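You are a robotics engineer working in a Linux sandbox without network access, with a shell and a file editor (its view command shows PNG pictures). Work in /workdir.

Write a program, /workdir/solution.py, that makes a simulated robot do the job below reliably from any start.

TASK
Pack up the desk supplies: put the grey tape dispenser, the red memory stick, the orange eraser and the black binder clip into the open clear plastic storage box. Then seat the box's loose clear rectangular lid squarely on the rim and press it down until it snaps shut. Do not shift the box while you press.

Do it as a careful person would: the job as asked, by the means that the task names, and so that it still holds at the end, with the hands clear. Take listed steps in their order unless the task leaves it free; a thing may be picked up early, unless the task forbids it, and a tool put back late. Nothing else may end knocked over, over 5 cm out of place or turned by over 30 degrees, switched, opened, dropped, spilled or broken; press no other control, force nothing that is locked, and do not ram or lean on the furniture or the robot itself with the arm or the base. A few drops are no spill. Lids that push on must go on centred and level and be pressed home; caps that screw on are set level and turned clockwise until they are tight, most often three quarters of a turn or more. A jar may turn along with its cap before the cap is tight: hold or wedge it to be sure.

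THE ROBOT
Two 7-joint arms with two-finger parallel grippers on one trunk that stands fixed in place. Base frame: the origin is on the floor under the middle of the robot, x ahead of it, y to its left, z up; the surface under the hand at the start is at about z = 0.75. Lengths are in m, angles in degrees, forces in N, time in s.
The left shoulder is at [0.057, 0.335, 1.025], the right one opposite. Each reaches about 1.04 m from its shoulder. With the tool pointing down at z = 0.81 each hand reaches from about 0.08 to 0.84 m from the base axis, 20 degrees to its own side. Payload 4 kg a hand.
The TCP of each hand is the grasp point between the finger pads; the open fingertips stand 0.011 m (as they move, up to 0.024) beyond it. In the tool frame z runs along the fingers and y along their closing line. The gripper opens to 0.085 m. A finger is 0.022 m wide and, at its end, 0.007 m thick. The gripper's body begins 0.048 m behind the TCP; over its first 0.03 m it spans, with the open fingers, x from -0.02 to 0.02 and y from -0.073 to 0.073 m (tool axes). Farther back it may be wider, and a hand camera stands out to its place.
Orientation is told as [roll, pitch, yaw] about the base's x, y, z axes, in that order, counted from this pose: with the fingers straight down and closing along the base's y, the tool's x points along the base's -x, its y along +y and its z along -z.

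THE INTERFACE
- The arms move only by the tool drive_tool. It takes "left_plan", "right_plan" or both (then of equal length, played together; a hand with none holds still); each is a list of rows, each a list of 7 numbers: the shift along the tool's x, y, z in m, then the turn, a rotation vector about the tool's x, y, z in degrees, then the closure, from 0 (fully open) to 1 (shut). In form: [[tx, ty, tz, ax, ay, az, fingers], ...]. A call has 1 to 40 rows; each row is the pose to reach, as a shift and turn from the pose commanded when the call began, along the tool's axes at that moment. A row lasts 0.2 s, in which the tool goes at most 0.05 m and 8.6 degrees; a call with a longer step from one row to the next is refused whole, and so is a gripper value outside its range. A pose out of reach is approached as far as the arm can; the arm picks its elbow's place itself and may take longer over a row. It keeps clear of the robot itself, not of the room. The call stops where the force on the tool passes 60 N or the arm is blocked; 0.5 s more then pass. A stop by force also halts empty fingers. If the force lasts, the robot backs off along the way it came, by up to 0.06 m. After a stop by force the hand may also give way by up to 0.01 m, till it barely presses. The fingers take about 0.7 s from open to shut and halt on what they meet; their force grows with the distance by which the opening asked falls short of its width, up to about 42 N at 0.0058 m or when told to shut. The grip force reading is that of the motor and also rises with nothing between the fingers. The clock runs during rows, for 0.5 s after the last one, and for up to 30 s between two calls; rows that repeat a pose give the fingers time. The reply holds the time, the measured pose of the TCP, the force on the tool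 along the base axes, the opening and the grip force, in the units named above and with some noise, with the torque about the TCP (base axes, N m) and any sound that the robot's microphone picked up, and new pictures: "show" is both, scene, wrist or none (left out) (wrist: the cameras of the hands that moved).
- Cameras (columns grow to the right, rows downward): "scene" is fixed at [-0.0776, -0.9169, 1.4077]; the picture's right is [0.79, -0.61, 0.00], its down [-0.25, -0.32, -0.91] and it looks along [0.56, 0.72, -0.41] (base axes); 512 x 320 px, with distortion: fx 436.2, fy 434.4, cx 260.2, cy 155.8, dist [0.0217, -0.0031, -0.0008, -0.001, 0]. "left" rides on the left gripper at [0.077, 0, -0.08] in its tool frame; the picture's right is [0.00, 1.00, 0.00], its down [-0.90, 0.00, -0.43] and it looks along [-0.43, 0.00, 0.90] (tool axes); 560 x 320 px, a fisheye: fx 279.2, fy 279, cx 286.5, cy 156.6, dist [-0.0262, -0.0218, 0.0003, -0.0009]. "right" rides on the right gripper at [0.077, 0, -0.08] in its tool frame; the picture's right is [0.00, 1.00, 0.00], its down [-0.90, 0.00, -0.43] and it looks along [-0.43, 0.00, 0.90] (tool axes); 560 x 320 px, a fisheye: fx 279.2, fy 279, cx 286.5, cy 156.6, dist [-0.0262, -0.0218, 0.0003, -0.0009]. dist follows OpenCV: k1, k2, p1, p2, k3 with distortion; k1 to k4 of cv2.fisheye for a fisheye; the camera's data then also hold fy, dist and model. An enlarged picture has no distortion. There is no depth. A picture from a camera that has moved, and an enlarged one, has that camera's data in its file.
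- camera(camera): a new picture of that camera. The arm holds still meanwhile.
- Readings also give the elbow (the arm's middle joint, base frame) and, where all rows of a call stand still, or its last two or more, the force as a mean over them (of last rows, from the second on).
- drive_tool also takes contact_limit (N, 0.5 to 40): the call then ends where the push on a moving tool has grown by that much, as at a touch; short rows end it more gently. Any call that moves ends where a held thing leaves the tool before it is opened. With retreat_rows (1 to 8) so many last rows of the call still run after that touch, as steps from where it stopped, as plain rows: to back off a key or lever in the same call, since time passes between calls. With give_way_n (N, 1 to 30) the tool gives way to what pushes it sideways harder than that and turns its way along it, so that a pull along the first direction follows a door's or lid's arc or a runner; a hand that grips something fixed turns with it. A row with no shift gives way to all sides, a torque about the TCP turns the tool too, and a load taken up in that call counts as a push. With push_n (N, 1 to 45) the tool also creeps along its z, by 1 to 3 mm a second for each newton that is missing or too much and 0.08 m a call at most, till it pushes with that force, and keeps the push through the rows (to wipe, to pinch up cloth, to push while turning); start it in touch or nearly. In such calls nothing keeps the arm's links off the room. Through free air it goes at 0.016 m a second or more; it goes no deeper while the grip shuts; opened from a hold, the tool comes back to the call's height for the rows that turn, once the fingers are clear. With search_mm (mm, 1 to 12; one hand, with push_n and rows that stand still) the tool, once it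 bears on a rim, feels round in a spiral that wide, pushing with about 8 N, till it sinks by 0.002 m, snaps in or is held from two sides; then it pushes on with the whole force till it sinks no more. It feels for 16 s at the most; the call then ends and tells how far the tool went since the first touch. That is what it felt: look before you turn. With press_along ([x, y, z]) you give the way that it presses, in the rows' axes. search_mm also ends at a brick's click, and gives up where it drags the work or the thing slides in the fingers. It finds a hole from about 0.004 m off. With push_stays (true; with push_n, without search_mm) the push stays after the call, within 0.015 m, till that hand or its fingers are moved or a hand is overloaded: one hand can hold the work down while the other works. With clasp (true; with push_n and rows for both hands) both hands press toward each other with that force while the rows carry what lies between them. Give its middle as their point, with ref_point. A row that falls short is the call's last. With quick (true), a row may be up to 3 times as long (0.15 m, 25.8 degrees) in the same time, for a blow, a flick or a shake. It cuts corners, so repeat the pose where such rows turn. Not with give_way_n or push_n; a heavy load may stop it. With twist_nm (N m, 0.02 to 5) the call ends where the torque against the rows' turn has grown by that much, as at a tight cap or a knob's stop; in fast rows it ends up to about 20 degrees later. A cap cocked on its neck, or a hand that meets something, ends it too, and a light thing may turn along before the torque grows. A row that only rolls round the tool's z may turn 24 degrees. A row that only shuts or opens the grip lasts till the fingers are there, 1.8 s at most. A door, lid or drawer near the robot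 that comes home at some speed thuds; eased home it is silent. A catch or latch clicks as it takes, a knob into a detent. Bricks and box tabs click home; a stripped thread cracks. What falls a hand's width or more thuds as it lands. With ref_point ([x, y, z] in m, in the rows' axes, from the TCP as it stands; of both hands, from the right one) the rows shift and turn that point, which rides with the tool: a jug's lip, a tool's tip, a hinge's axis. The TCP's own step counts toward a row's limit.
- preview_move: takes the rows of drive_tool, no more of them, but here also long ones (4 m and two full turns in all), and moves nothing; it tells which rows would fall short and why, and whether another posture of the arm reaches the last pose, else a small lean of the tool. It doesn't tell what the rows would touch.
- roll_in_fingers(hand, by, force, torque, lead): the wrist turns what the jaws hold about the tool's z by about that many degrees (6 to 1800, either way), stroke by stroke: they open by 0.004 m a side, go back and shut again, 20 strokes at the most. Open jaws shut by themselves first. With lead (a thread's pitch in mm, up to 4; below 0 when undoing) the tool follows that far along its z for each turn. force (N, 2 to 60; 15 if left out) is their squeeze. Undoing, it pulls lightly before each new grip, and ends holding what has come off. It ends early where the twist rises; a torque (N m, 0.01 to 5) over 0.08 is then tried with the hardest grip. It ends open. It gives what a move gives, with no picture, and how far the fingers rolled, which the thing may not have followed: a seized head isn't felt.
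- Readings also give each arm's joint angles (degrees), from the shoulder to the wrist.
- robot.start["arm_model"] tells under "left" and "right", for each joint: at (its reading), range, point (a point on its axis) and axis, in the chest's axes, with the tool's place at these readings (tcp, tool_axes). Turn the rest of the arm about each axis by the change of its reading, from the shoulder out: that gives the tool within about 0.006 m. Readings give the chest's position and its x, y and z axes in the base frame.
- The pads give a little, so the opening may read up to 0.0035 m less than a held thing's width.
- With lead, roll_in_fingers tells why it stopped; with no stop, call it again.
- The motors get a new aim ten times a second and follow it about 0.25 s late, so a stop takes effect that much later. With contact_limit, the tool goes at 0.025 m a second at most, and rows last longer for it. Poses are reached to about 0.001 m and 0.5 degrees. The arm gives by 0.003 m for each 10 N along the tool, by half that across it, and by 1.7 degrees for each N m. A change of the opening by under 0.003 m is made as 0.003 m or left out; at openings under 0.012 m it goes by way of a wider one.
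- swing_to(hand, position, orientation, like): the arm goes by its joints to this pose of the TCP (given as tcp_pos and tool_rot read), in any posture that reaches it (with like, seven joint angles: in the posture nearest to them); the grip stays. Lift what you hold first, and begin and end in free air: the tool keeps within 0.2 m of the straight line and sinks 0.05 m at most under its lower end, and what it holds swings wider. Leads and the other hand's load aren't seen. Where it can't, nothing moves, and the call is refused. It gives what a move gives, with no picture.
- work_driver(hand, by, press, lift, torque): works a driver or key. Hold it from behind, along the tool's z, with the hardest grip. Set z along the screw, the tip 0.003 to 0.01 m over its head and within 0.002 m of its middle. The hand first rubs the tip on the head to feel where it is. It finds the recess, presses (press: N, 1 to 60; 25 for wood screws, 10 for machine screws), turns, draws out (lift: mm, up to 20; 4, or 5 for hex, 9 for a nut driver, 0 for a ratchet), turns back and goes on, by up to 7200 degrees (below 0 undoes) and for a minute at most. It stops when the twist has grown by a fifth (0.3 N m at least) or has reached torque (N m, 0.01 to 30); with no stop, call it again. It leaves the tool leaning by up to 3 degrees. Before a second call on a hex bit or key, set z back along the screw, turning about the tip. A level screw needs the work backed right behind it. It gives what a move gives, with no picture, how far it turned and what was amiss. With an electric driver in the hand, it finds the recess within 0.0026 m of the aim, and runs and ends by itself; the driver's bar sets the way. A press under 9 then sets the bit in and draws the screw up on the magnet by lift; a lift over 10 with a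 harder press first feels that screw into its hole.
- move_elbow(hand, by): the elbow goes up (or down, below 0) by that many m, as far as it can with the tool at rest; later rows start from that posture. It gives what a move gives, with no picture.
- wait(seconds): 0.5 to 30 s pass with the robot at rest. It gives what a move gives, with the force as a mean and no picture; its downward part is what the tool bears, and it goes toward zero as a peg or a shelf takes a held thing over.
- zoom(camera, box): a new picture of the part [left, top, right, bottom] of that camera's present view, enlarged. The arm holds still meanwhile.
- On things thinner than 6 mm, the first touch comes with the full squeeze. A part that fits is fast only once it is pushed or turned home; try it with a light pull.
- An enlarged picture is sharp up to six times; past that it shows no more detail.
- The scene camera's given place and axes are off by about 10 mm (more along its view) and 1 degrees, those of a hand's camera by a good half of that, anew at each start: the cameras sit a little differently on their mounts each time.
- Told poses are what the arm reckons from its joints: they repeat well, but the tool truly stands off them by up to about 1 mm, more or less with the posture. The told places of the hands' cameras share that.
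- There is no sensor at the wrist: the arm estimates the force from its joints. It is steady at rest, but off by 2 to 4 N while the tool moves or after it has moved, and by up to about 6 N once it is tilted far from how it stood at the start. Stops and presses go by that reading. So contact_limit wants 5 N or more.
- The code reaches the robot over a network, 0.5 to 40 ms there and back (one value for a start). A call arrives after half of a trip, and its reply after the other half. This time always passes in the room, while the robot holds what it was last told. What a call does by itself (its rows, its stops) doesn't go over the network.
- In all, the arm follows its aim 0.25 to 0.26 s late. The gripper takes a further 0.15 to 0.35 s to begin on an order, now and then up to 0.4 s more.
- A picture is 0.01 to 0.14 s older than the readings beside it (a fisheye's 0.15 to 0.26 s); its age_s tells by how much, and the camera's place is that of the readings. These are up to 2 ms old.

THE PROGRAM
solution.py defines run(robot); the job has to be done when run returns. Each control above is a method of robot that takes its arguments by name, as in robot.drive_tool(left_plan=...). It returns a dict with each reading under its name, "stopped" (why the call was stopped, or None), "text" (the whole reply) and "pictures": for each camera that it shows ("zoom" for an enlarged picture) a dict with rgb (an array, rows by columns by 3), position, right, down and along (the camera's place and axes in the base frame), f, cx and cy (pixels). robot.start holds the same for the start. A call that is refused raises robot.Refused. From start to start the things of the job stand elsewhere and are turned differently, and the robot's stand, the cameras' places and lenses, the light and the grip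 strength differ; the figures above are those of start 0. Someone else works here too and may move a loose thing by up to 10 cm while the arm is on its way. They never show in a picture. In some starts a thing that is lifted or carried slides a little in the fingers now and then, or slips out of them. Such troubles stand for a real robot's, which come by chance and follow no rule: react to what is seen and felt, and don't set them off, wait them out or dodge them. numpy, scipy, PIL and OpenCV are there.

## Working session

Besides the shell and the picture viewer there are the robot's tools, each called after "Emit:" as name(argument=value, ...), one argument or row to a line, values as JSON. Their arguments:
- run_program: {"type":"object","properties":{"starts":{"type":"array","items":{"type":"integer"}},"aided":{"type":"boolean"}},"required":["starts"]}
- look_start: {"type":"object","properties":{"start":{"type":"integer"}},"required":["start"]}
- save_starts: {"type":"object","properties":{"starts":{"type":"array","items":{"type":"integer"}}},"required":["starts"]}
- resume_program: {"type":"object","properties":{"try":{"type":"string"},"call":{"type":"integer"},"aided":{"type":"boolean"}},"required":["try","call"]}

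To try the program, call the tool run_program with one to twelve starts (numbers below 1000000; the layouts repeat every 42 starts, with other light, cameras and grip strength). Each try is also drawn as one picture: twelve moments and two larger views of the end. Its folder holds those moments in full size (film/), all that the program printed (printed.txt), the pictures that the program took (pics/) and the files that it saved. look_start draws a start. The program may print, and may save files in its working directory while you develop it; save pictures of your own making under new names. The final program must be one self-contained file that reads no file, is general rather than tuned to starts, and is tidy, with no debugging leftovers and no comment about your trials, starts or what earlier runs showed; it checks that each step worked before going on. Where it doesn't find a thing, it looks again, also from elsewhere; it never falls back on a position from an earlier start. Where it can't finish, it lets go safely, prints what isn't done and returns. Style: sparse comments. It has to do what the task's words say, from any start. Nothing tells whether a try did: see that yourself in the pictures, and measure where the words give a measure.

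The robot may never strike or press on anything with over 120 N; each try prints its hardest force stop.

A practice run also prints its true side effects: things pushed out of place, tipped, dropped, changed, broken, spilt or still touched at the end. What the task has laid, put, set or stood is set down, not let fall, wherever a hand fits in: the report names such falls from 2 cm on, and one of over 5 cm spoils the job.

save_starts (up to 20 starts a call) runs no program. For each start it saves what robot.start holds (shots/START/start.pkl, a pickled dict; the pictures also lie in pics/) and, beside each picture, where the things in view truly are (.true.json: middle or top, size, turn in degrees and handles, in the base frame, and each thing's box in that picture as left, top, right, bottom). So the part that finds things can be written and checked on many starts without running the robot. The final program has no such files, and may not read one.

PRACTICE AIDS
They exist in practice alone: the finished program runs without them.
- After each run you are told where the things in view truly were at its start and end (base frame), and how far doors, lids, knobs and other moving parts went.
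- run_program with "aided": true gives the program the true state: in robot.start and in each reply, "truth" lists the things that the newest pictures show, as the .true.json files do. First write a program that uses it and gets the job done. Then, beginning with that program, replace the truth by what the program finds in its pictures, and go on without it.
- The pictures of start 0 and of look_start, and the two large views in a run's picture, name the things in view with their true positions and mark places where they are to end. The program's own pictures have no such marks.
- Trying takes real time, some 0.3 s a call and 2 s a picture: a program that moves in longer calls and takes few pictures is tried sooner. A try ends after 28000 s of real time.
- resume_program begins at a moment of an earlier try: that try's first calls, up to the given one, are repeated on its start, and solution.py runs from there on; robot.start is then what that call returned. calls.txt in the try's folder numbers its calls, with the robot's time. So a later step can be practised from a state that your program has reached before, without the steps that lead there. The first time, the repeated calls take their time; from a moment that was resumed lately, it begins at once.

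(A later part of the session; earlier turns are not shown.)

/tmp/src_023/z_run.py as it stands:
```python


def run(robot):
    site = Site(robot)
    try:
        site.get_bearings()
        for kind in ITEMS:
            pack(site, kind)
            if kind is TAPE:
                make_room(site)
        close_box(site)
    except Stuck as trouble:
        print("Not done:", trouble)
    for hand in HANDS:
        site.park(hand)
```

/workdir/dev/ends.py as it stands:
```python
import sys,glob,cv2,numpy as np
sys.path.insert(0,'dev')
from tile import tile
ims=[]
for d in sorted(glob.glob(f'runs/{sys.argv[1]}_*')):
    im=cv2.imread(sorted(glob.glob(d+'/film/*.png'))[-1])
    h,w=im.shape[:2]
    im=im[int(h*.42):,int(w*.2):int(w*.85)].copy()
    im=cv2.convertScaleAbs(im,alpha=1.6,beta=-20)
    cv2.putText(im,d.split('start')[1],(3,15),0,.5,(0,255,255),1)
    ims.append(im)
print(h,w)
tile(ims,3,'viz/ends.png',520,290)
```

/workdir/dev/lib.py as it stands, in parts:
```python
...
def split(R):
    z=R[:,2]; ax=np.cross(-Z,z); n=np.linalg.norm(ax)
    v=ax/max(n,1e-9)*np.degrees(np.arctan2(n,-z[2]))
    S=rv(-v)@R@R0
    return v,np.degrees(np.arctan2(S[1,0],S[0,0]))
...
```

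View /workdir/viz/ends.png

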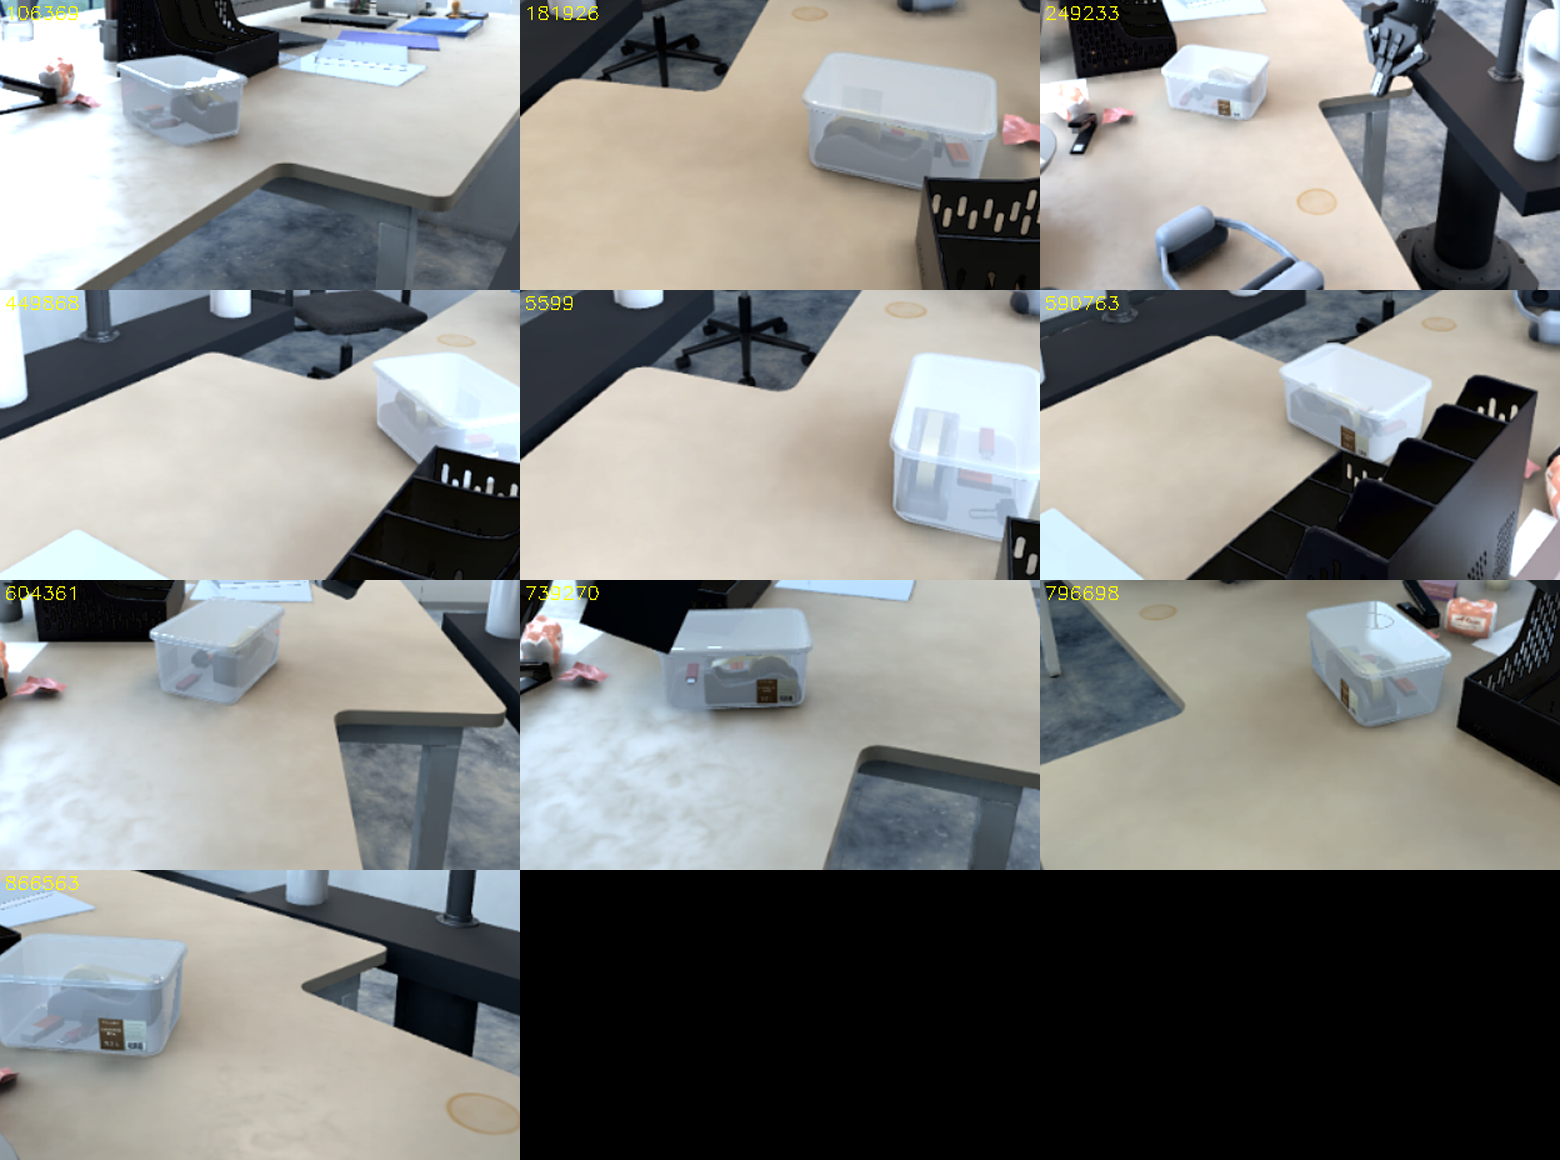

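View /workdir/viz/a.png

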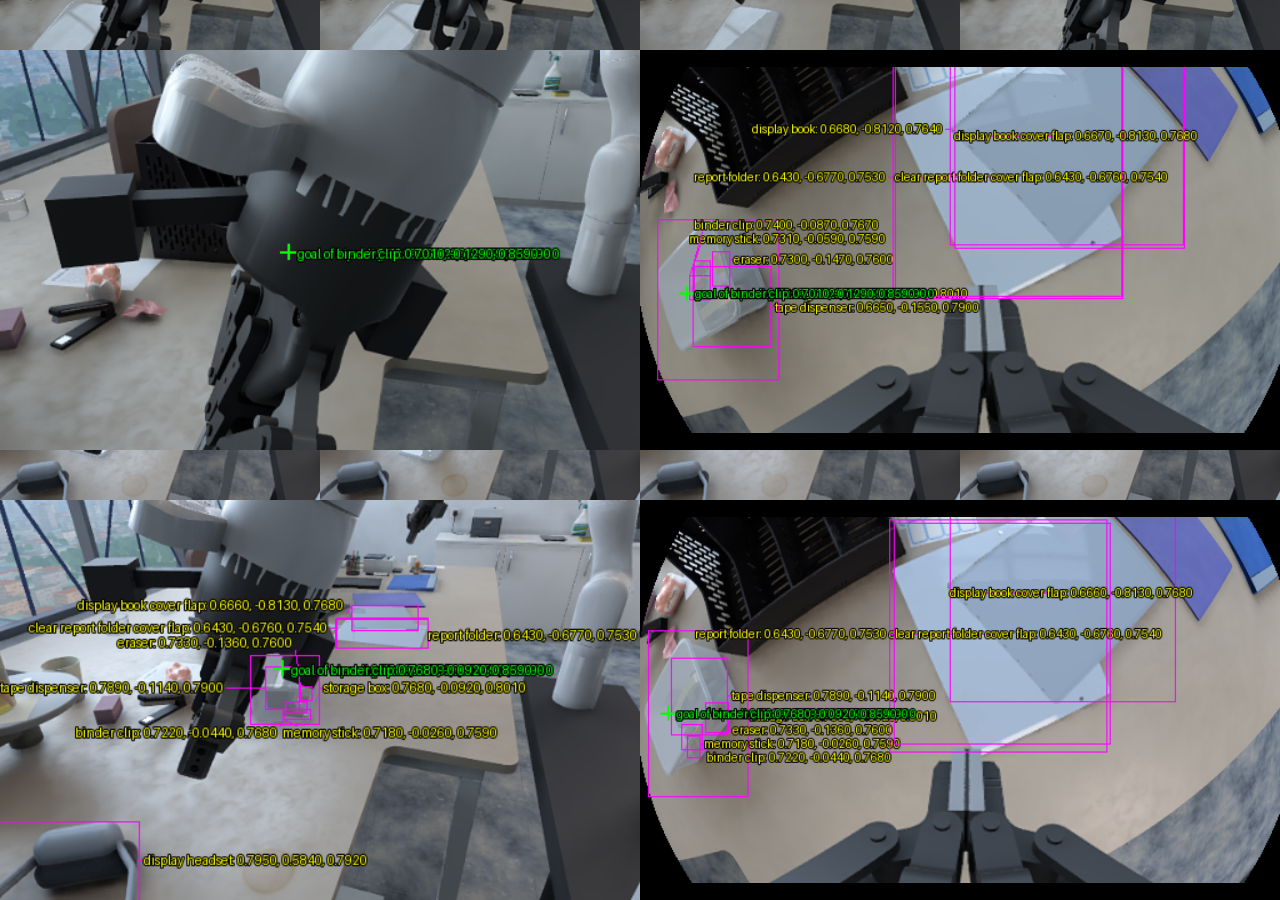

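Emit:
run_program(
  starts=[154918,504634,507647,112426,498645,105953,72173,450619,421255,315200],
)

```text
start 154918: the program ran to its end; ended at 477 s after 204 calls; force stops 0; side effects: none; picture: runs/089_start154918/film.png
truly, at the start (base frame, m): tape dispenser middle [0.515, -0.36, 0.786], turned 70.0 degrees; storage box middle [0.785, -0.089, 0.801], turned -174.0 degrees; memory stick middle [0.549, 0.062, 0.755], turned 32.0 degrees; eraser middle [0.758, -0.228, 0.756], turned -150.0 degrees; binder clip middle [0.672, 0.202, 0.758], turned -102.0 degrees
truly, at the end (base frame, m): tape dispenser middle [0.766, -0.125, 0.79], turned 7.0 degrees; storage box middle [0.786, -0.089, 0.801], turned -174.0 degrees; memory stick middle [0.86, -0.051, 0.759], turned -77.0 degrees; eraser middle [0.767, -0.053, 0.76], turned 180.0 degrees; binder clip middle [0.838, -0.052, 0.767], turned -171.0 degrees; display headset middle [0.795, 0.534, 0.792], turned -60.0 degrees; clear report folder cover flap middle [0.643, -0.726, 0.754], turned to -0.0 degrees (shut 0.0, open 180.0); report folder middle [0.643, -0.727, 0.753], turned 90.0 degrees
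truly, parts that move: clear report folder cover flap turns from 0 (shut) to 180 (open) degrees: -0 at the start, -0 to -0 on the way, -0 at the end; stapler arm turns from -22 (shut) to 0 (open) degrees: -22 at the start, -22 to -22 on the way, -22 at the end; clip box lid turns from 0 (shut) to 150 (open) degrees: -0 at the start, -0 to -0 on the way, -0 at the end; left cable flap turns from 0 (shut) to 100 (open) degrees: -0 at the start, -0 to -0 on the way, -0 at the end
The box is packed and shut.

start 504634: the program ran to its end; ended at 552 s after 234 calls; force stops 0; side effects: none; picture: runs/089_start504634/film.png
truly, at the start (base frame, m): tape dispenser middle [0.686, -0.383, 0.786], turned -35.0 degrees; storage box middle [0.79, -0.05, 0.801], turned 41.0 degrees; memory stick middle [0.618, 0.122, 0.755], turned 2.0 degrees; eraser middle [0.556, -0.078, 0.756], turned 114.0 degrees; binder clip middle [0.595, 0.231, 0.758], turned 125.0 degrees
truly, at the end (base frame, m): tape dispenser middle [0.758, -0.037, 0.79], turned 41.0 degrees; storage box middle [0.797, -0.049, 0.801], turned 41.0 degrees; memory stick middle [0.873, -0.019, 0.759], turned -24.0 degrees; eraser middle [0.819, -0.07, 0.76], turned -48.0 degrees; binder clip middle [0.787, -0.108, 0.762], turned 42.0 degrees; clear report folder cover flap middle [0.693, -0.676, 0.754], turned to -0.0 degrees (shut 0.0, open 180.0); report folder middle [0.693, -0.677, 0.753], turned 90.0 degrees; display headset middle [0.845, 0.584, 0.792], turned -60.0 degrees
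truly, parts that move: clear report folder cover flap turns from 0 (shut) to 180 (open) degrees: -0 at the start, -0 to -0 on the way, -0 at the end; stapler arm turns from -22 (shut) to 0 (open) degrees: -22 at the start, -22 to -22 on the way, -22 at the end; clip box lid turns from 0 (shut) to 150 (open) degrees: -0 at the start, -0 to -0 on the way, -0 at the end; display book cover flap turns from 0 (shut) to 180 (open) degrees: -0 at the start, -0 to -0 on the way, -0 at the end; left cable flap turns from 0 (shut) to 100 (open) degrees: -0 at the start, -0 to -0 on the way, -0 at the end
The box is packed and shut.

start 507647: the program ran to its end; ended at 496 s after 209 calls; force stops 0; side effects: none; picture: runs/089_start507647/film.png
truly, at the start (base frame, m): tape dispenser middle [0.716, -0.213, 0.786], turned -111.0 degrees; storage box middle [0.776, 0.007, 0.801], turned -172.0 degrees; memory stick middle [0.739, 0.211, 0.755], turned -102.0 degrees; eraser middle [0.621, 0.02, 0.756], turned 84.0 degrees; binder clip middle [0.581, 0.301, 0.758], turned -92.0 degrees
truly, at the end (base frame, m): tape dispenser middle [0.757, -0.032, 0.79], turned -172.0 degrees; storage box middle [0.777, 0.007, 0.801], turned -172.0 degrees; memory stick middle [0.855, 0.045, 0.759], turned -96.0 degrees; eraser middle [0.764, 0.036, 0.76], turned 8.0 degrees; binder clip middle [0.828, 0.046, 0.766], turned 8.0 degrees; clear report folder cover flap middle [0.693, -0.626, 0.754], turned to -0.0 degrees (shut 0.0, open 180.0); report folder middle [0.693, -0.627, 0.753], turned 90.0 degrees; display book cover flap middle [0.716, -0.763, 0.768], turned to -0.0 degrees (shut 0.0, open 180.0); display headset middle [0.845, 0.634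, 0.792], turned -60.0 degrees; display book middle [0.718, -0.762, 0.764], turned -162.0 degrees
truly, parts that move: clear report folder cover flap turns from 0 (shut) to 180 (open) degrees: -0 at the start, -0 to -0 on the way, -0 at the end; display book cover flap turns from 0 (shut) to 180 (open) degrees: -0 at the start, -0 to -0 on the way, -0 at the end; stapler arm turns from -22 (shut) to 0 (open) degrees: -22 at the start, -22 to -22 on the way, -22 at the end; clip box lid turns from 0 (shut) to 150 (open) degrees: -0 at the start, -0 to -0 on the way, -0 at the end
The box is packed and shut.

start 112426: the program ran to its end; ended at 484 s after 202 calls; force stops 0; side effects: none; picture: runs/089_start112426/film.png
truly, at the start (base frame, m): tape dispenser middle [0.64, -0.367, 0.786], turned 150.0 degrees; storage box middle [0.809, -0.074, 0.801], turned -4.0 degrees; memory stick middle [0.678, 0.145, 0.755], turned 117.0 degrees; eraser middle [0.559, -0.096, 0.756], turned 29.0 degrees; binder clip middle [0.573, 0.389, 0.758], turned 7.0 degrees
truly, at the end (base frame, m): tape dispenser middle [0.783, -0.109, 0.79], turned 177.0 degrees; storage box middle [0.81, -0.074, 0.801], turned -4.0 degrees; memory stick middle [0.837, -0.042, 0.759], turned -124.0 degrees; eraser middle [0.891, -0.051, 0.76], turned 92.0 degrees; binder clip middle [0.808, -0.045, 0.766], turned -10.0 degrees; display headset middle [0.795, 0.534, 0.792], turned -60.0 degrees; clear report folder cover flap middle [0.643, -0.726, 0.754], turned to -0.0 degrees (shut 0.0, open 180.0); report folder middle [0.643, -0.727, 0.753], turned 90.0 degrees
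truly, parts that move: clear report folder cover flap turns from 0 (shut) to 180 (open) degrees: -0 at the start, -0 to -0 on the way, -0 at the end; stapler arm turns from -22 (shut) to 0 (open) degrees: -22 at the start, -22 to -22 on the way, -22 at the end; clip box lid turns from 0 (shut) to 150 (open) degrees: -0 at the start, -0 to -0 on the way, -0 at the end; left cable flap turns from 0 (shut) to 100 (open) degrees: -0 at the start, -0 to -0 on the way, -0 at the end
The box is packed and shut.

start 498645: the program ran to its end; ended at 414 s after 172 calls; force stops 0; side effects: none; picture: runs/089_start498645/film.png
truly, at the start (base frame, m): tape dispenser middle [0.633, -0.425, 0.786], turned -9.0 degrees; storage box middle [0.588, -0.091, 0.801], turned -3.0 degrees; memory stick middle [0.603, 0.085, 0.755], turned -19.0 degrees; eraser middle [0.558, -0.221, 0.756], turned -102.0 degrees; binder clip middle [0.522, 0.379, 0.758], turned -127.0 degrees
truly, at the end (base frame, m): tape dispenser middle [0.564, -0.127, 0.79], turned -4.0 degrees; storage box middle [0.588, -0.092, 0.801], turned -3.0 degrees; memory stick middle [0.667, -0.069, 0.759], turned -83.0 degrees; eraser middle [0.604, -0.062, 0.76], turned 87.0 degrees; binder clip middle [0.551, -0.053, 0.762], turned 178.0 degrees; clear report folder cover flap middle [0.643, -0.726, 0.754], turned to -0.0 degrees (shut 0.0, open 180.0); display headset middle [0.795, 0.534, 0.792], turned -60.0 degrees; report folder middle [0.643, -0.727, 0.753], turned 90.0 degrees
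truly, parts that move: clear report folder cover flap turns from 0 (shut) to 180 (open) degrees: -0 at the start, -0 to -0 on the way, -0 at the end; stapler arm turns from -22 (shut) to 0 (open) degrees: -22 at the start, -22 to -22 on the way, -22 at the end; clip box lid turns from 0 (shut) to 150 (open) degrees: -0 at the start, -0 to -0 on the way, -0 at the end; display book cover flap turns from 0 (shut) to 180 (open) degrees: -0 at the start, -0 to -0 on the way, -0 at the end; left cable flap turns from 0 (shut) to 100 (open) degrees: -0 at the start, -0 to -0 on the way, -0 at the end
The box is packed and shut.

start 105953: the program ran to its end; ended at 467 s after 191 calls; force stops 0; side effects: none; picture: runs/089_start105953/film.png
truly, at the start (base frame, m): tape dispenser middle [0.652, -0.303, 0.786], turned 20.0 degrees; storage box middle [0.79, -0.07, 0.801], turned -175.0 degrees; memory stick middle [0.561, 0.136, 0.755], turned -70.0 degrees; eraser middle [0.631, -0.186, 0.756], turned 73.0 degrees; binder clip middle [0.557, 0.345, 0.758], turned -42.0 degrees
truly, at the end (base frame, m): tape dispenser middle [0.772, -0.108, 0.79], turned 4.0 degrees; storage box middle [0.79, -0.07, 0.801], turned -175.0 degrees; memory stick middle [0.862, -0.045, 0.759], turned 103.0 degrees; eraser middle [0.771, -0.038, 0.76], turned -86.0 degrees; binder clip middle [0.835, -0.036, 0.762], turned -11.0 degrees; clear report folder cover flap middle [0.643, -0.676, 0.754], turned to -0.0 degrees (shut 0.0, open 180.0); report folder middle [0.643, -0.677, 0.753], turned 90.0 degrees; display headset middle [0.795, 0.584, 0.792], turned -60.0 degrees; display book cover flap middle [0.666, -0.813, 0.768], turned to -0.0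 degrees (shut 0.0, open 180.0); display book middle [0.668, -0.812, 0.764], turned -162.0 degrees
truly, parts that move: clear report folder cover flap turns from 0 (shut) to 180 (open) degrees: -0 at the start, -0 to -0 on the way, -0 at the end; display book cover flap turns from 0 (shut) to 180 (open) degrees: -0 at the start, -0 to -0 on the way, -0 at the end; stapler arm turns from -22 (shut) to 0 (open) degrees: -22 at the start, -22 to -22 on the way, -22 at the end; clip box lid turns from 0 (shut) to 150 (open) degrees: -0 at the start, -0 to -0 on the way, -0 at the end; left cable flap turns from 0 (shut) to 100 (open) degrees: -0 at the start, -0 to -0 on the way, -0 at the end
The box is packed and shut.

start 72173: the program ran to its end; ended at 480 s after 188 calls; force stops 0; side effects: none; picture: runs/089_start72173/film.png
truly, at the start (base frame, m): tape dispenser middle [0.498, -0.324, 0.786], turned -38.0 degrees; storage box middle [0.573, 0.017, 0.801], turned -9.0 degrees; memory stick middle [0.607, 0.205, 0.755], turned 14.0 degrees; eraser middle [0.571, -0.185, 0.756], turned -148.0 degrees; binder clip middle [0.634, 0.378, 0.758], turned 15.0 degrees
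truly, at the end (base frame, m): tape dispenser middle [0.544, -0.016, 0.79], turned -10.0 degrees; storage box middle [0.574, 0.016, 0.801], turned -9.0 degrees; memory stick middle [0.65, 0.028, 0.759], turned -89.0 degrees; eraser middle [0.593, 0.041, 0.76], turned 81.0 degrees; binder clip middle [0.543, 0.054, 0.762], turned 171.0 degrees; clear report folder cover flap middle [0.643, -0.626, 0.754], turned to -0.0 degrees (shut 0.0, open 180.0); report folder middle [0.643, -0.627, 0.753], turned 90.0 degrees; display book cover flap middle [0.666, -0.763, 0.768], turned to -0.0 degrees (shut 0.0, open 180.0); display headset middle [0.795, 0.634, 0.792], turned -60.0 degrees; display book middle [0.668, -0.762, 0.764], turned -162.0 degrees
truly, parts that move: clear report folder cover flap turns from 0 (shut) to 180 (open) degrees: -0 at the start, -0 to -0 on the way, -0 at the end; display book cover flap turns from 0 (shut) to 180 (open) degrees: -0 at the start, -0 to -0 on the way, -0 at the end; stapler arm turns from -22 (shut) to 0 (open) degrees: -22 at the start, -22 to -22 on the way, -22 at the end; clip box lid turns from 0 (shut) to 150 (open) degrees: -0 at the start, -0 to -0 on the way, -0 at the end
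The box is packed and shut.

start 450619: the program ran to its end; ended at 494 s after 213 calls; force stops 0; side effects: none; picture: runs/089_start450619/film.png
truly, at the start (base frame, m): tape dispenser middle [0.558, -0.388, 0.786], turned -157.0 degrees; storage box middle [0.756, -0.127, 0.801], turned 5.0 degrees; memory stick middle [0.698, 0.229, 0.755], turned -164.0 degrees; eraser middle [0.727, -0.288, 0.756], turned 173.0 degrees; binder clip middle [0.732, 0.126, 0.758], turned 146.0 degrees
truly, at the end (base frame, m): tape dispenser middle [0.735, -0.165, 0.79], turned -175.0 degrees; storage box middle [0.757, -0.128, 0.801], turned 5.0 degrees; memory stick middle [0.772, -0.092, 0.759], turned 94.0 degrees; eraser middle [0.831, -0.099, 0.76], turned -77.0 degrees; binder clip middle [0.728, -0.099, 0.762], turned -176.0 degrees; clear report folder cover flap middle [0.693, -0.676, 0.754], turned to -0.0 degrees (shut 0.0, open 180.0); report folder middle [0.693, -0.677, 0.753], turned 90.0 degrees; display headset middle [0.845, 0.584, 0.792], turned -60.0 degrees
truly, parts that move: clear report folder cover flap turns from 0 (shut) to 180 (open) degrees: -0 at the start, -0 to -0 on the way, -0 at the end; stapler arm turns from -22 (shut) to 0 (open) degrees: -22 at the start, -22 to -22 on the way, -22 at the end; clip box lid turns from 0 (shut) to 150 (open) degrees: -0 at the start, -0 to -0 on the way, -0 at the end; left cable flap turns from 0 (shut) to 100 (open) degrees: -0 at the start, -0 to -0 on the way, -0 at the end
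The box is packed and shut.

start 421255: the program ran to its end; ended at 465 s after 190 calls; force stops 0; side effects: none; picture: runs/089_start421255/film.png
truly, at the start (base frame, m): tape dispenser middle [0.529, -0.268, 0.786], turned 76.0 degrees; storage box middle [0.762, 0.023, 0.801], turned 23.0 degrees; memory stick middle [0.533, 0.156, 0.755], turned -77.0 degrees; eraser middle [0.599, 0.042, 0.756], turned -81.0 degrees; binder clip middle [0.695, 0.391, 0.758], turned 91.0 degrees
truly, at the end (base frame, m): tape dispenser middle [0.756, -0.02, 0.79], turned -157.0 degrees; storage box middle [0.763, 0.024, 0.801], turned 23.0 degrees; memory stick middle [0.821, 0.08, 0.759], turned -103.0 degrees; eraser middle [0.746, 0.041, 0.76], turned 23.0 degrees; binder clip middle [0.802, 0.075, 0.769], turned 43.0 degrees; clear report folder cover flap middle [0.643, -0.626, 0.754], turned to -0.0 degrees (shut 0.0, open 180.0); report folder middle [0.643, -0.627, 0.753], turned 90.0 degrees; display headset middle [0.795, 0.634, 0.792], turned -60.0 degrees; display book cover flap middle [0.666, -0.763, 0.768], turned to -0.0 degrees (shut 0.0, open 180.0); display book middle [0.668, -0.762, 0.764], turned -162.0 degrees
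truly, parts that move: clear report folder cover flap turns from 0 (shut) to 180 (open) degrees: -0 at the start, -0 to -0 on the way, -0 at the end; display book cover flap turns from 0 (shut) to 180 (open) degrees: -0 at the start, -0 to -0 on the way, -0 at the end; stapler arm turns from -22 (shut) to 0 (open) degrees: -22 at the start, -22 to -22 on the way, -22 at the end; clip box lid turns from 0 (shut) to 150 (open) degrees: -0 at the start, -0 to -0 on the way, -0 at the end; left cable flap turns from 0 (shut) to 100 (open) degrees: -0 at the start, -0 to -0 on the way, -0 at the end
The box is packed and shut.

start 315200: the program ran to its end; ended at 452 s after 195 calls; force stops 0; side effects: none; picture: runs/089_start315200/film.png
truly, at the start (base frame, m): tape dispenser middle [0.729, -0.435, 0.786], turned 35.0 degrees; storage box middle [0.676, -0.025, 0.801], turned 81.0 degrees; memory stick middle [0.579, 0.19, 0.755], turned -171.0 degrees; eraser middle [0.591, -0.219, 0.756], turned -27.0 degrees; binder clip middle [0.584, 0.27, 0.758], turned 114.0 degrees
truly, at the end (base frame, m): tape dispenser middle [0.637, -0.041, 0.79], turned 82.0 degrees; storage box middle [0.676, -0.025, 0.801], turned 81.0 degrees; memory stick middle [0.714, 0.042, 0.759], turned -161.0 degrees; eraser middle [0.715, -0.036, 0.76], turned -99.0 degrees; binder clip middle [0.713, -0.01, 0.772], turned 70.0 degrees; clear report folder cover flap middle [0.693, -0.676, 0.754], turned to -0.0 degrees (shut 0.0, open 180.0); report folder middle [0.693, -0.677, 0.753], turned 90.0 degrees; display headset middle [0.845, 0.584, 0.792], turned -60.0 degrees
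truly, parts that move: clear report folder cover flap turns from 0 (shut) to 180 (open) degrees: -0 at the start, -0 to -0 on the way, -0 at the end; stapler arm turns from -22 (shut) to 0 (open) degrees: -22 at the start, -22 to -22 on the way, -22 at the end; clip box lid turns from 0 (shut) to 150 (open) degrees: -0 at the start, -0 to -0 on the way, -0 at the end; display book cover flap turns from 0 (shut) to 180 (open) degrees: -0 at the start, -0 to -0 on the way, -0 at the end
The box is packed and shut.
```

```bash
cd /workdir && wc -l runs/088_start866563/calls.txt && cut -c1-170 runs/088_start866563/calls.txt | tail -75; ls src dev
```

```text
229 runs/088_start866563/calls.txt
155 361.5 s drive_tool
156 363.4 s drive_tool
157 367.6 s drive_tool
158 371.3 s drive_tool
159 371.3 s camera
160 373.2 s drive_tool
161 373.2 s camera
162 376.9 s drive_tool
163 380.3 s drive_tool
164 380.3 s camera
165 385.2 s drive_tool
166 385.2 s camera
167 389.9 s drive_tool
168 392.2 s drive_tool
169 393.1 s drive_tool
170 395.1 s drive_tool
171 396.3 s drive_tool
172 399.2 s drive_tool
173 403.0 s drive_tool
174 403.0 s camera
175 406.7 s drive_tool
176 409.7 s drive_tool
177 409.7 s camera
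178 417.4 s drive_tool
179 421.9 s drive_tool
180 422.0 s camera
181 428.0 s drive_tool
182 429.9 s drive_tool
183 429.9 s preview_move
184 432.6 s drive_tool
185 437.9 s drive_tool
186 443.7 s drive_tool
187 445.8 s drive_tool
188 447.3 s drive_tool
189 449.2 s drive_tool
190 453.3 s drive_tool
191 457.5 s drive_tool
192 457.5 s camera
193 461.4 s drive_tool
194 464.3 s drive_tool
195 464.3 s camera
196 471.0 s drive_tool
197 475.6 s drive_tool
198 475.6 s camera
199 481.7 s drive_tool
200 483.6 s drive_tool
201 483.6 s preview_move
202 486.3 s drive_tool
203 492.4 s drive_tool
204 494.0 s drive_tool
205 496.1 s drive_tool
206 497.7 s drive_tool
207 498.8 s drive_tool
208 502.9 s drive_tool
209 505.0 s drive_tool
210 506.1 s drive_tool
211 508.5 s drive_tool
212 509.4 s drive_tool
213 512.9 s drive_tool
214 515.3 s drive_tool
215 516.2 s drive_tool
216 520.4 s drive_tool
217 522.6 s drive_tool
218 523.5 s drive_tool
219 527.7 s drive_tool
220 530.2 s drive_tool
221 531.2 s drive_tool
222 535.3 s drive_tool
223 537.8 s drive_tool
224 538.7 s drive_tool
225 541.2 s drive_tool
226 545.3 s drive_tool
227 546.2 s drive_tool
228 547.1 s drive_tool
229 550.8 s drive_tool
dev:
build.py
cam.py
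common.py
crop.py
data.py
debug.py
ends.py
exp.py
exp_roll.py
exp_search.py
exp_seat.py
exp_survey.py
hm.py
hm2.py
ih1.py
ih2.py
ih3.py
ih4.py
ih5.py
inhand.py
jstat.py
jt.py
layouts.py
lg.py
lib.py
mont.py
mounts.pkl
moved.py
o1.py
o2.py
o3.py
o4.py
odd.py
pics.py
room.py
room2.py
scene.py
seat.py
shiftp.py
shifts.json
slides.py
sub.py
summ.py
t1.py
t2.py
t3.py
t4.py
t41.py
t_B.py
t_N.py
t_S.py
t_S2.py
t_cal.py
t_items.py
t_lay.py
t_lid.py
t_lid2.py
t_plan.py
t_plan2.py
t_plan3.py
t_rack.py
t_rack2.py
t_reg.py
t_surv.py
t_surv2.py
t_tape.py
tile.py
v1.py
x_back.py
x_cand.py
x_crash.py
x_diag.py
x_f0.py
x_f1.py
x_grip.py
x_lidplans.py
x_press.py
x_prev.py
x_probe.py
x_room.py
x_seatm.py
x_short.py
x_show.py
x_slide.py
x_tight.py
x_two.py
x_wound.py

src:
a_geom.py
b_motion.py
c_things.py
d_vision.py
e_plan.py
f_lid.py
g_site.py
h_pack.py
i_close.py
z_run.py
```

```bash
cd /workdir && python dev/ends.py 089 && cat src/i_close.py; cat src/z_run.py
```

```text
400 640


# ---------------------------------------------------------------- closing

CLASP_GAP, CLASP_SQUEEZE = 0.012, 0.0045
LONGEST_SLIDE = 0.14


def slide_lid(site, target):
    """Draws the lid over the desk under the open fingertips."""
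    arms, lid = site.arms, site.lid
    shift = target.centre - lid.centre
    shift /= np.ceil(np.linalg.norm(shift) / LONGEST_SLIDE)
    _, hand, (start, *_), above, axes = best_slide(lid, shift, [site.box] + site.clutter)
    note('slide', hand, best_slide(lid, shift, [site.box] + site.clutter).margin, to_rpy(axes))
    site.make_way(hand)
    arms.closure[hand] = 0.0
    if not site.travel(hand, above, axes) or has_moved(site.snap(hand), lid):
        return
    arms.move(hand, start + 0.012 * UP, axes, step=0.02, contact_limit=GUARD)
    arms.move(hand, start - 0.005 * UP, step=0.002, contact_limit=6)
    touch = arms.pose(hand)[0]
    note('touch', touch - start, arms.force(hand))
    if abs(touch[2] - start[2]) < 0.004:
        arms.move(hand, touch - 0.002 * UP, step=0.002)
        arms.move(hand, touch - 0.002 * UP + shift, step=0.015)
        site.lid = lid.at(lid.xy + (arms.pose(hand)[0] - touch)[:2], lid.yaw)
    arms.move(hand, point(arms.pose(hand)[0], above[2]))


class Clasp:
    """The lid between the sides of both hands' shut fingers; it is too wide for one gripper."""

    def __init__(self, site, style, leans):
        self.site, self.arms, self.style, self.leans = site, site.arms, style, leans
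        self.trail = [site.lid]

    @property
    def lid(self):
        return self.trail[-1]

    def poses(self, lid, gap=-CLASP_SQUEEZE):
        return {hand: clasp_poses(hand, lid, self.style, self.leans[hand], gap) for hand in HANDS}

    @staticmethod
    def raised(lid):
        return lid.at(lid.xy, lid.yaw, CARRIED_FOOT)

    def holds(self):
        span = np.linalg.norm(self.arms.pose("left")[0] - self.arms.pose("right")[0])
        (left, _), (right, _) = self.poses(self.lid).values()
        note('clasp', span - np.linalg.norm(left - right), self.arms.force('left'), self.arms.force('right'), self.lid)
        return span - np.linalg.norm(left - right) > 0.7 * CLASP_SQUEEZE

    def take(self):
        site, arms, lid = self.site, self.arms, self.lid
        site.make_way("left")
        for hand, pose in self.poses(self.raised(lid), CLASP_GAP).items():
            arms.closure[hand] = 1.0
            if not site.travel(hand, *pose):
                return False
        if lid.foot == DESK and has_moved(site.snap("left"), lid):
            return False
        if arms.move_both(self.poses(lid, CLASP_GAP), step=0.01, rest=1, contact_limit=GUARD):
            arms.move_both(self.poses(lid), step=0.003, rest=1)
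            if self.holds():
                return True
        self.let_go()
        return False

    def way(self, start, target, step=0.02):
        twist = clasp_axis(target, self.style) - clasp_axis(start, self.style)
        shift = target.centre - start.centre
        rows = int(1.5 * max(np.linalg.norm(shift) / step, abs(twist) / 3)) + 2
        eased = (1 - np.cos(np.linspace(0, np.pi, rows + 1)[1:])) / 2
        return [start.at(start.xy + t * shift[:2], start.yaw + t * twist, start.foot + t * shift[2]) for t in eased]

    def paths(self, way):
        return {hand: [self.poses(lid)[hand] for lid in way] for hand in HANDS}

    def follow(self, way, **options):
        paths = self.paths(way)
        arrived = self.arms.play(paths, **options)
        gaps = sum(np.linalg.norm([place for place, _ in paths[hand]] - self.arms.pose(hand)[0], axis=1) for hand in HANDS)
        self.trail += way if arrived else way[:gaps.argmin()]
        return self.holds() and arrived

    def carry(self, target, step=0.02, **options):
        return self.follow(self.way(self.lid, target, step), **options)

    def bring(self, target):
        """Lifts the lid only if the arms get all the way, since a hand that falls short lets it drop."""
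        lifted, over = self.raised(self.lid), self.raised(target)
        near, down = (target.at(target.xy, target.yaw, target.foot + height) for height in (0.012, -0.001))
        return (self.arms.would_reach(self.paths([*self.way(lifted, over)[::3], over, near]))
                and self.carry(lifted) and self.carry(over)
                and self.carry(near, 0.012, contact_limit=1.5 * GUARD) and self.carry(down, 0.003))

    def regain(self):
        """Takes both hands back to the last pose that they reached; True if the lid is still between them."""
        self.arms.move_both(self.poses(self.lid), step=0.01, rest=1)
        return self.holds()

    def let_go(self):
        self.arms.move_both(self.poses(self.lid, CLASP_GAP), step=0.004)
        self.arms.move_both(self.poses(self.raised(self.lid), CLASP_GAP), step=0.02)


def move_lid(site, target, style, leans):
    """Carries the lid to the target; if the arms don't get there, it goes back to where it lay."""
    clasp, start = Clasp(site, style, leans), site.lid
    if not clasp.take():
        site.failed += clasp.poses(start).values()
        return
    if not clasp.bring(target) and np.linalg.norm(clasp.lid.centre - target.centre) > 0.015:
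        held = clasp.regain()
        site.failed += clasp.poses(target if held else start).values()
        if held:
            clasp.follow(clasp.trail[::-1])
    clasp.let_go()
    site.lid = clasp.lid.at(clasp.lid.xy, clasp.lid.yaw, SEATED_FOOT if site.in_box(clasp.lid) else DESK)


class Presser:
    """The right hand's shut fingertips on the lid as it lies on the box."""

    HAND, FEEL, GIVE_PER_NEWTON, NO_LID = "right", 5.0, 0.001, -0.005

    def __init__(self, site):
        self.arms = site.arms
        self.sides = heading(site.box.yaw + np.arange(0.0, 360, 90))
        middle = point(site.box.xy, SEATED_FOOT + LID.size[2])
        spots = np.vstack([middle, middle + self.sides * np.array([[0.075], [0.05], [0.075], [0.05]])])
        _, _, (self.middle, *self.edges), self.above, self.axes = best_touch(self.HAND, spots, 0.0, site.clutter)

    def press(self, spot, force=FEEL, drag=None):
        """Pushes straight down, draws the lid along if asked, and tells how far above its seat it stands there."""
        arms, hand = self.arms, self.HAND
        arms.move(hand, spot + 0.014 * UP, self.axes, step=0.02, contact_limit=GUARD)
        arms.move(hand, spot - (0.002 + self.GIVE_PER_NEWTON * force) * UP, step=0.002, contact_limit=force)
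        touch = arms.pose(hand)[0]
        note('pressed', force, touch - spot, arms.force(hand), arms.snapped)
        if drag is not None:
            arms.move(hand, touch - 0.009 * UP, step=0.003)
            arms.move(hand, touch - 0.009 * UP + drag, step=0.001, rest=1)
            note('slid', arms.pose(hand)[0] - touch, arms.force(hand))
        arms.move(hand, point(arms.aim[hand][0], spot[2] + 0.016), step=0.01)
        return touch[2] - spot[2]

    def square_up(self):
        """A side that stands high rides on the rim, and drops when the lid is drawn that way. True once it lies level.

        A lid that slopes with no side raised has its skirt inside the box, and drawing it would sink it further."""
        for _ in range(4):
            rises = np.array([self.press(edge) for edge in self.edges])
            way = (rises - np.roll(rises, 2) > 0.0016) @ self.sides
            note('square up', rises * 1000, way)
            if self.arms.snapped or not way.any():
                return self.arms.snapped or abs(rises.mean()) < 0.003
            if rises.min() < self.NO_LID or rises.max() < 0.0015:
                break
            self.press(self.middle - 0.025 * way, drag=0.006 * way)
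        return self.arms.snapped

    def push_home(self):
        return any(self.press(self.middle, force) < 0.005 and self.arms.snapped for force in (20, 38))


def press_lid(site):
    """Squares the lid on the rim and presses it home; True once it has snapped shut."""
    arms, presser = site.arms, Presser(site)
    site.make_way(presser.HAND)
    arms.closure[presser.HAND] = 1.0
    if not site.travel(presser.HAND, presser.above, presser.axes):
        return False
    rise = presser.press(presser.middle)
    if rise < presser.NO_LID:
        site.lid.foot = DESK
    shut = presser.NO_LID <= rise < 0.012 and (arms.snapped or presser.square_up()) and presser.push_home()
    arms.move(presser.HAND, presser.above, presser.axes, step=0.02)
    return shut


def close_box(site):
    """A lid that doesn't snap goes back to the desk, so that the box can be seen anew."""
    site.arms.snapped, way_back, presses = False, None, 0
    for _ in range(14):
        if site.lid.foot == DESK:
            site.locate_box()
        site.locate_lid()
        on_desk = site.lid.foot == DESK
        step = plan_lid(site.lid, site.box, site.clutter, site.front_edge, site.failed) if on_desk else way_back
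        if step is None:
            raise Stuck("the lid can't be brought onto the box")
        target, clasp = step
        if on_desk:
            way_back = clasp and (site.lid, clasp)
        if clasp is None:
            slide_lid(site, target)
        else:
            move_lid(site, target, *clasp)
        if site.lid.foot > DESK and apart(site.lid, site.box) < 0.03:
            if press_lid(site):
                return
            presses += 1
            if presses == 3:
                break
    raise Stuck("the lid did not snap shut")


def run(robot):
    site, unpacked, shut = Site(robot), list(ITEMS), False
    try:
        site.get_bearings()
        for kind in ITEMS * 2:
            if kind in unpacked and pack(site, kind):
                unpacked.remove(kind)
                if kind is TAPE:
                    make_room(site)
        if not all(site.in_box(site.items[kind.name]) for kind in unpacked if kind.name in site.items):
            raise Stuck("the box stays open while something lies outside it")
        close_box(site)
        shut = True
    except (Stuck, ValueError, cv2.error) as trouble:
        print("Stopped:", trouble)
    for hand in HANDS:
        if len(site.load[hand]):
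            set_down(site, hand)
        site.park(hand)
    undone = [f"pack the {kind.name}" for kind in unpacked] + ["close the box"] * (not shut)
    print("Not done: " + ", ".join(undone) if undone else "The box is packed and shut.")
```

View /workdir/viz/ends.png

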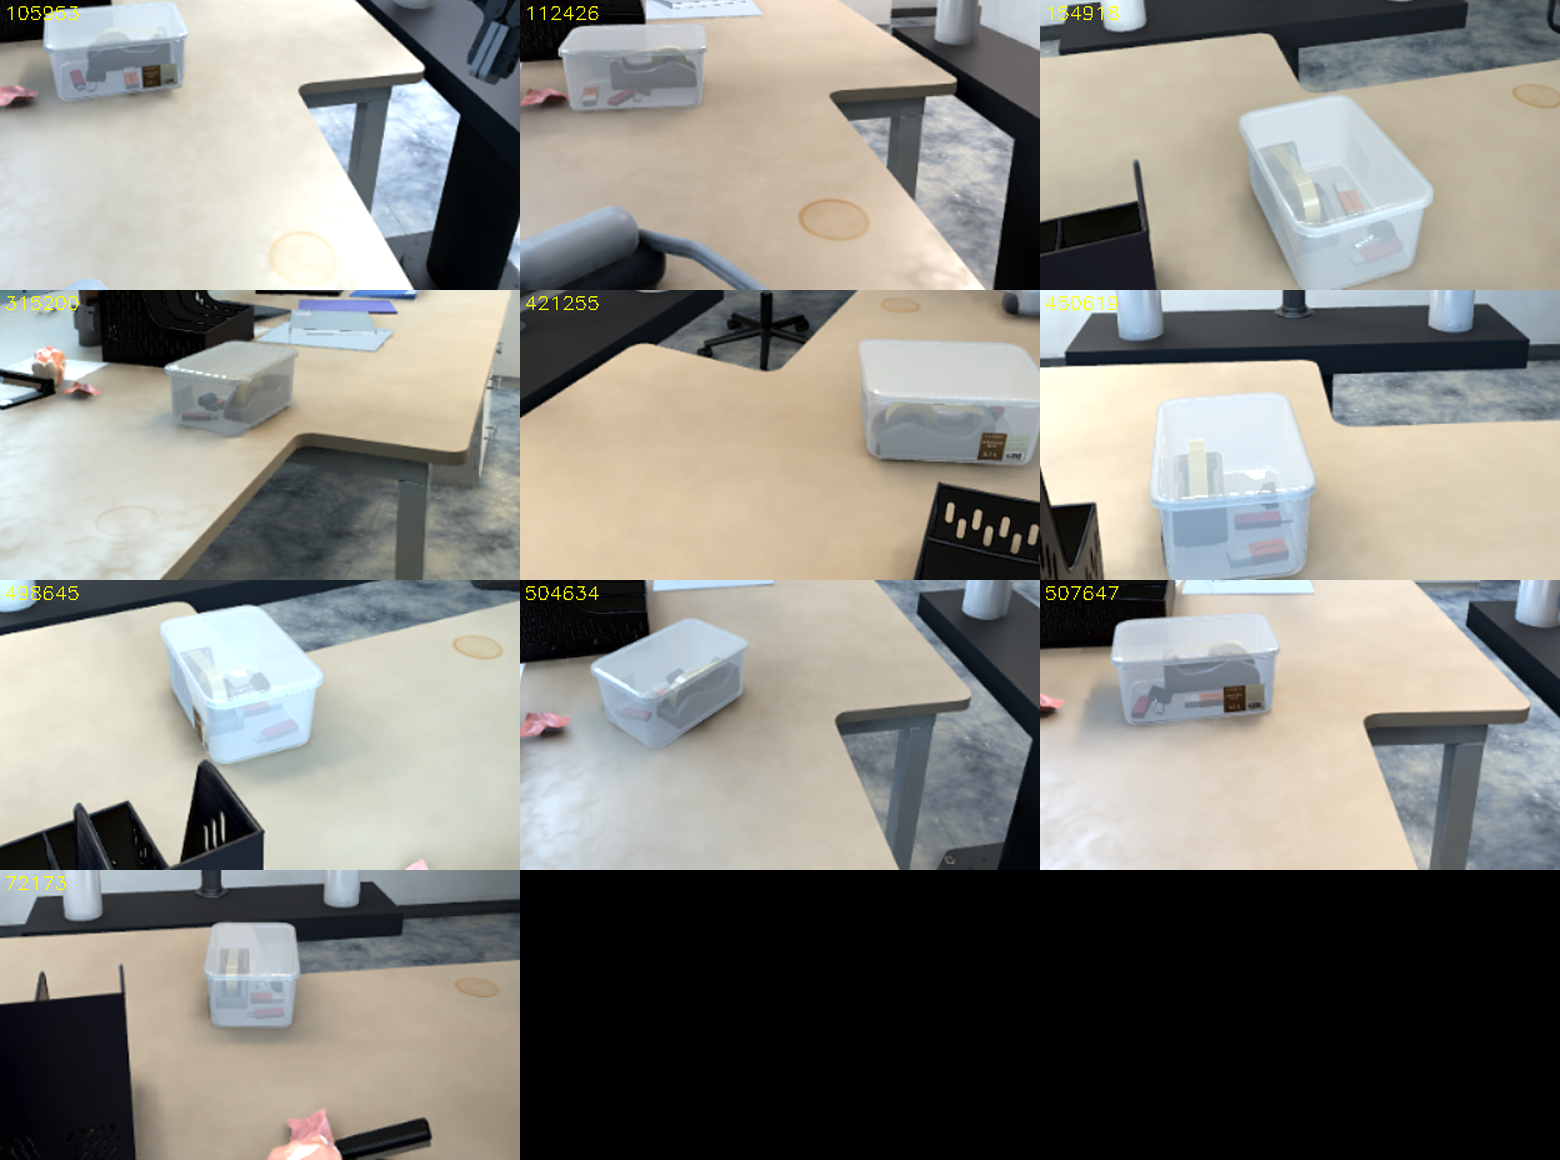

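```bash
cd /workdir && ls runs/088_start866563/film runs/089_start504634/film; cat dev/shiftp.py | head -40; python - <<'E'
import cv2,numpy as np,glob
fs=sorted(glob.glob('/workdir/runs/089_start154918/film/*.png'))
ims=[]
for f in fs[-4:]:
    im=cv2.imread(f)[200:400,250:520]
    im=cv2.resize(cv2.convertScaleAbs(im,alpha=1.6,beta=-40),None,fx=2.6,fy=2.6,interpolation=cv2.INTER_CUBIC)
    cv2.putText(im,f.split('/')[-1],(3,15),0,.5,(0,255,255),1)
    ims.append(im)
cv2.imwrite('/workdir/viz/a.png',np.vstack([np.hstack(ims[:2]),np.hstack(ims[2:])]))
E
cut -c1-60 runs/089_start504634/calls.txt | tail -45
```

```text
runs/088_start866563/film:
00_0s.png
01_30s.png
02_59s.png
03_89s.png
04_115s.png
05_151s.png
06_197s.png
07_247s.png
08_310s.png
09_368s.png
10_471s.png
11_551s.png

runs/089_start504634/film:
00_0s.png
01_30s.png
02_60s.png
03_94s.png
04_118s.png
05_150s.png
06_180s.png
07_233s.png
08_291s.png
09_365s.png
10_455s.png
11_552s.png
import glob,pickle,re,numpy as np,sys
out=[]
for f in sorted(glob.glob('/workdir/runs/0*/log.txt')):
    if f.split('/')[3]<'037': continue
    T=open(f).read(); m=re.search(r'FINAL storage box \[(\S+), (\S+), \S+\] (\S+)',T)
    if not m or 'pressed' not in T: continue
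    D=pickle.load(open(f.replace('log.txt','pics.pkl'),'rb'))
    n=int(re.search(r'#(\d+) t\d+ pressed',T)[1])
    p=[p for p in D['pics'] if p['n']<n][-1]; b=p['truth']['storage box']; b0=D['pics'][0]['truth']['storage box']
    e=np.array([float(m[1]),float(m[2])])
    out.append((round(np.linalg.norm(e-b['centre'][:2])*1e3,1),float(m[3])-b['yaw'],round(np.linalg.norm(e-b0['centre'][:2])*1e3,1),f.split('/')[3]))
print(len(out)); print(sorted(out)[::-1][:8]); print(sorted(out,key=lambda o:-o[2])[:8])
190 445.5 s drive_tool
191 447.8 s drive_tool
192 448.7 s drive_tool
193 453.0 s drive_tool
194 455.2 s drive_tool
195 456.1 s drive_tool
196 459.8 s drive_tool
197 462.2 s drive_tool
198 463.5 s drive_tool
199 466.0 s drive_tool
200 467.1 s drive_tool
201 471.5 s drive_tool
202 474.1 s drive_tool
203 475.0 s drive_tool
204 479.1 s drive_tool
205 481.6 s drive_tool
206 482.5 s drive_tool
207 486.7 s drive_tool
208 488.9 s drive_tool
209 489.8 s drive_tool
210 494.1 s drive_tool
211 496.6 s drive_tool
212 497.5 s drive_tool
213 501.2 s drive_tool
214 503.7 s drive_tool
215 505.0 s drive_tool
216 507.5 s drive_tool
217 508.6 s drive_tool
218 512.2 s drive_tool
219 515.0 s drive_tool
220 516.6 s drive_tool
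221 520.8 s drive_tool
222 523.4 s drive_tool
223 524.3 s drive_tool
224 528.4 s drive_tool
225 531.1 s drive_tool
226 532.0 s drive_tool
227 536.1 s drive_tool
228 538.7 s drive_tool
229 539.6 s drive_tool
230 542.1 s drive_tool
231 546.5 s drive_tool
232 547.4 s drive_tool
233 548.2 s drive_tool
234 551.9 s drive_tool
```

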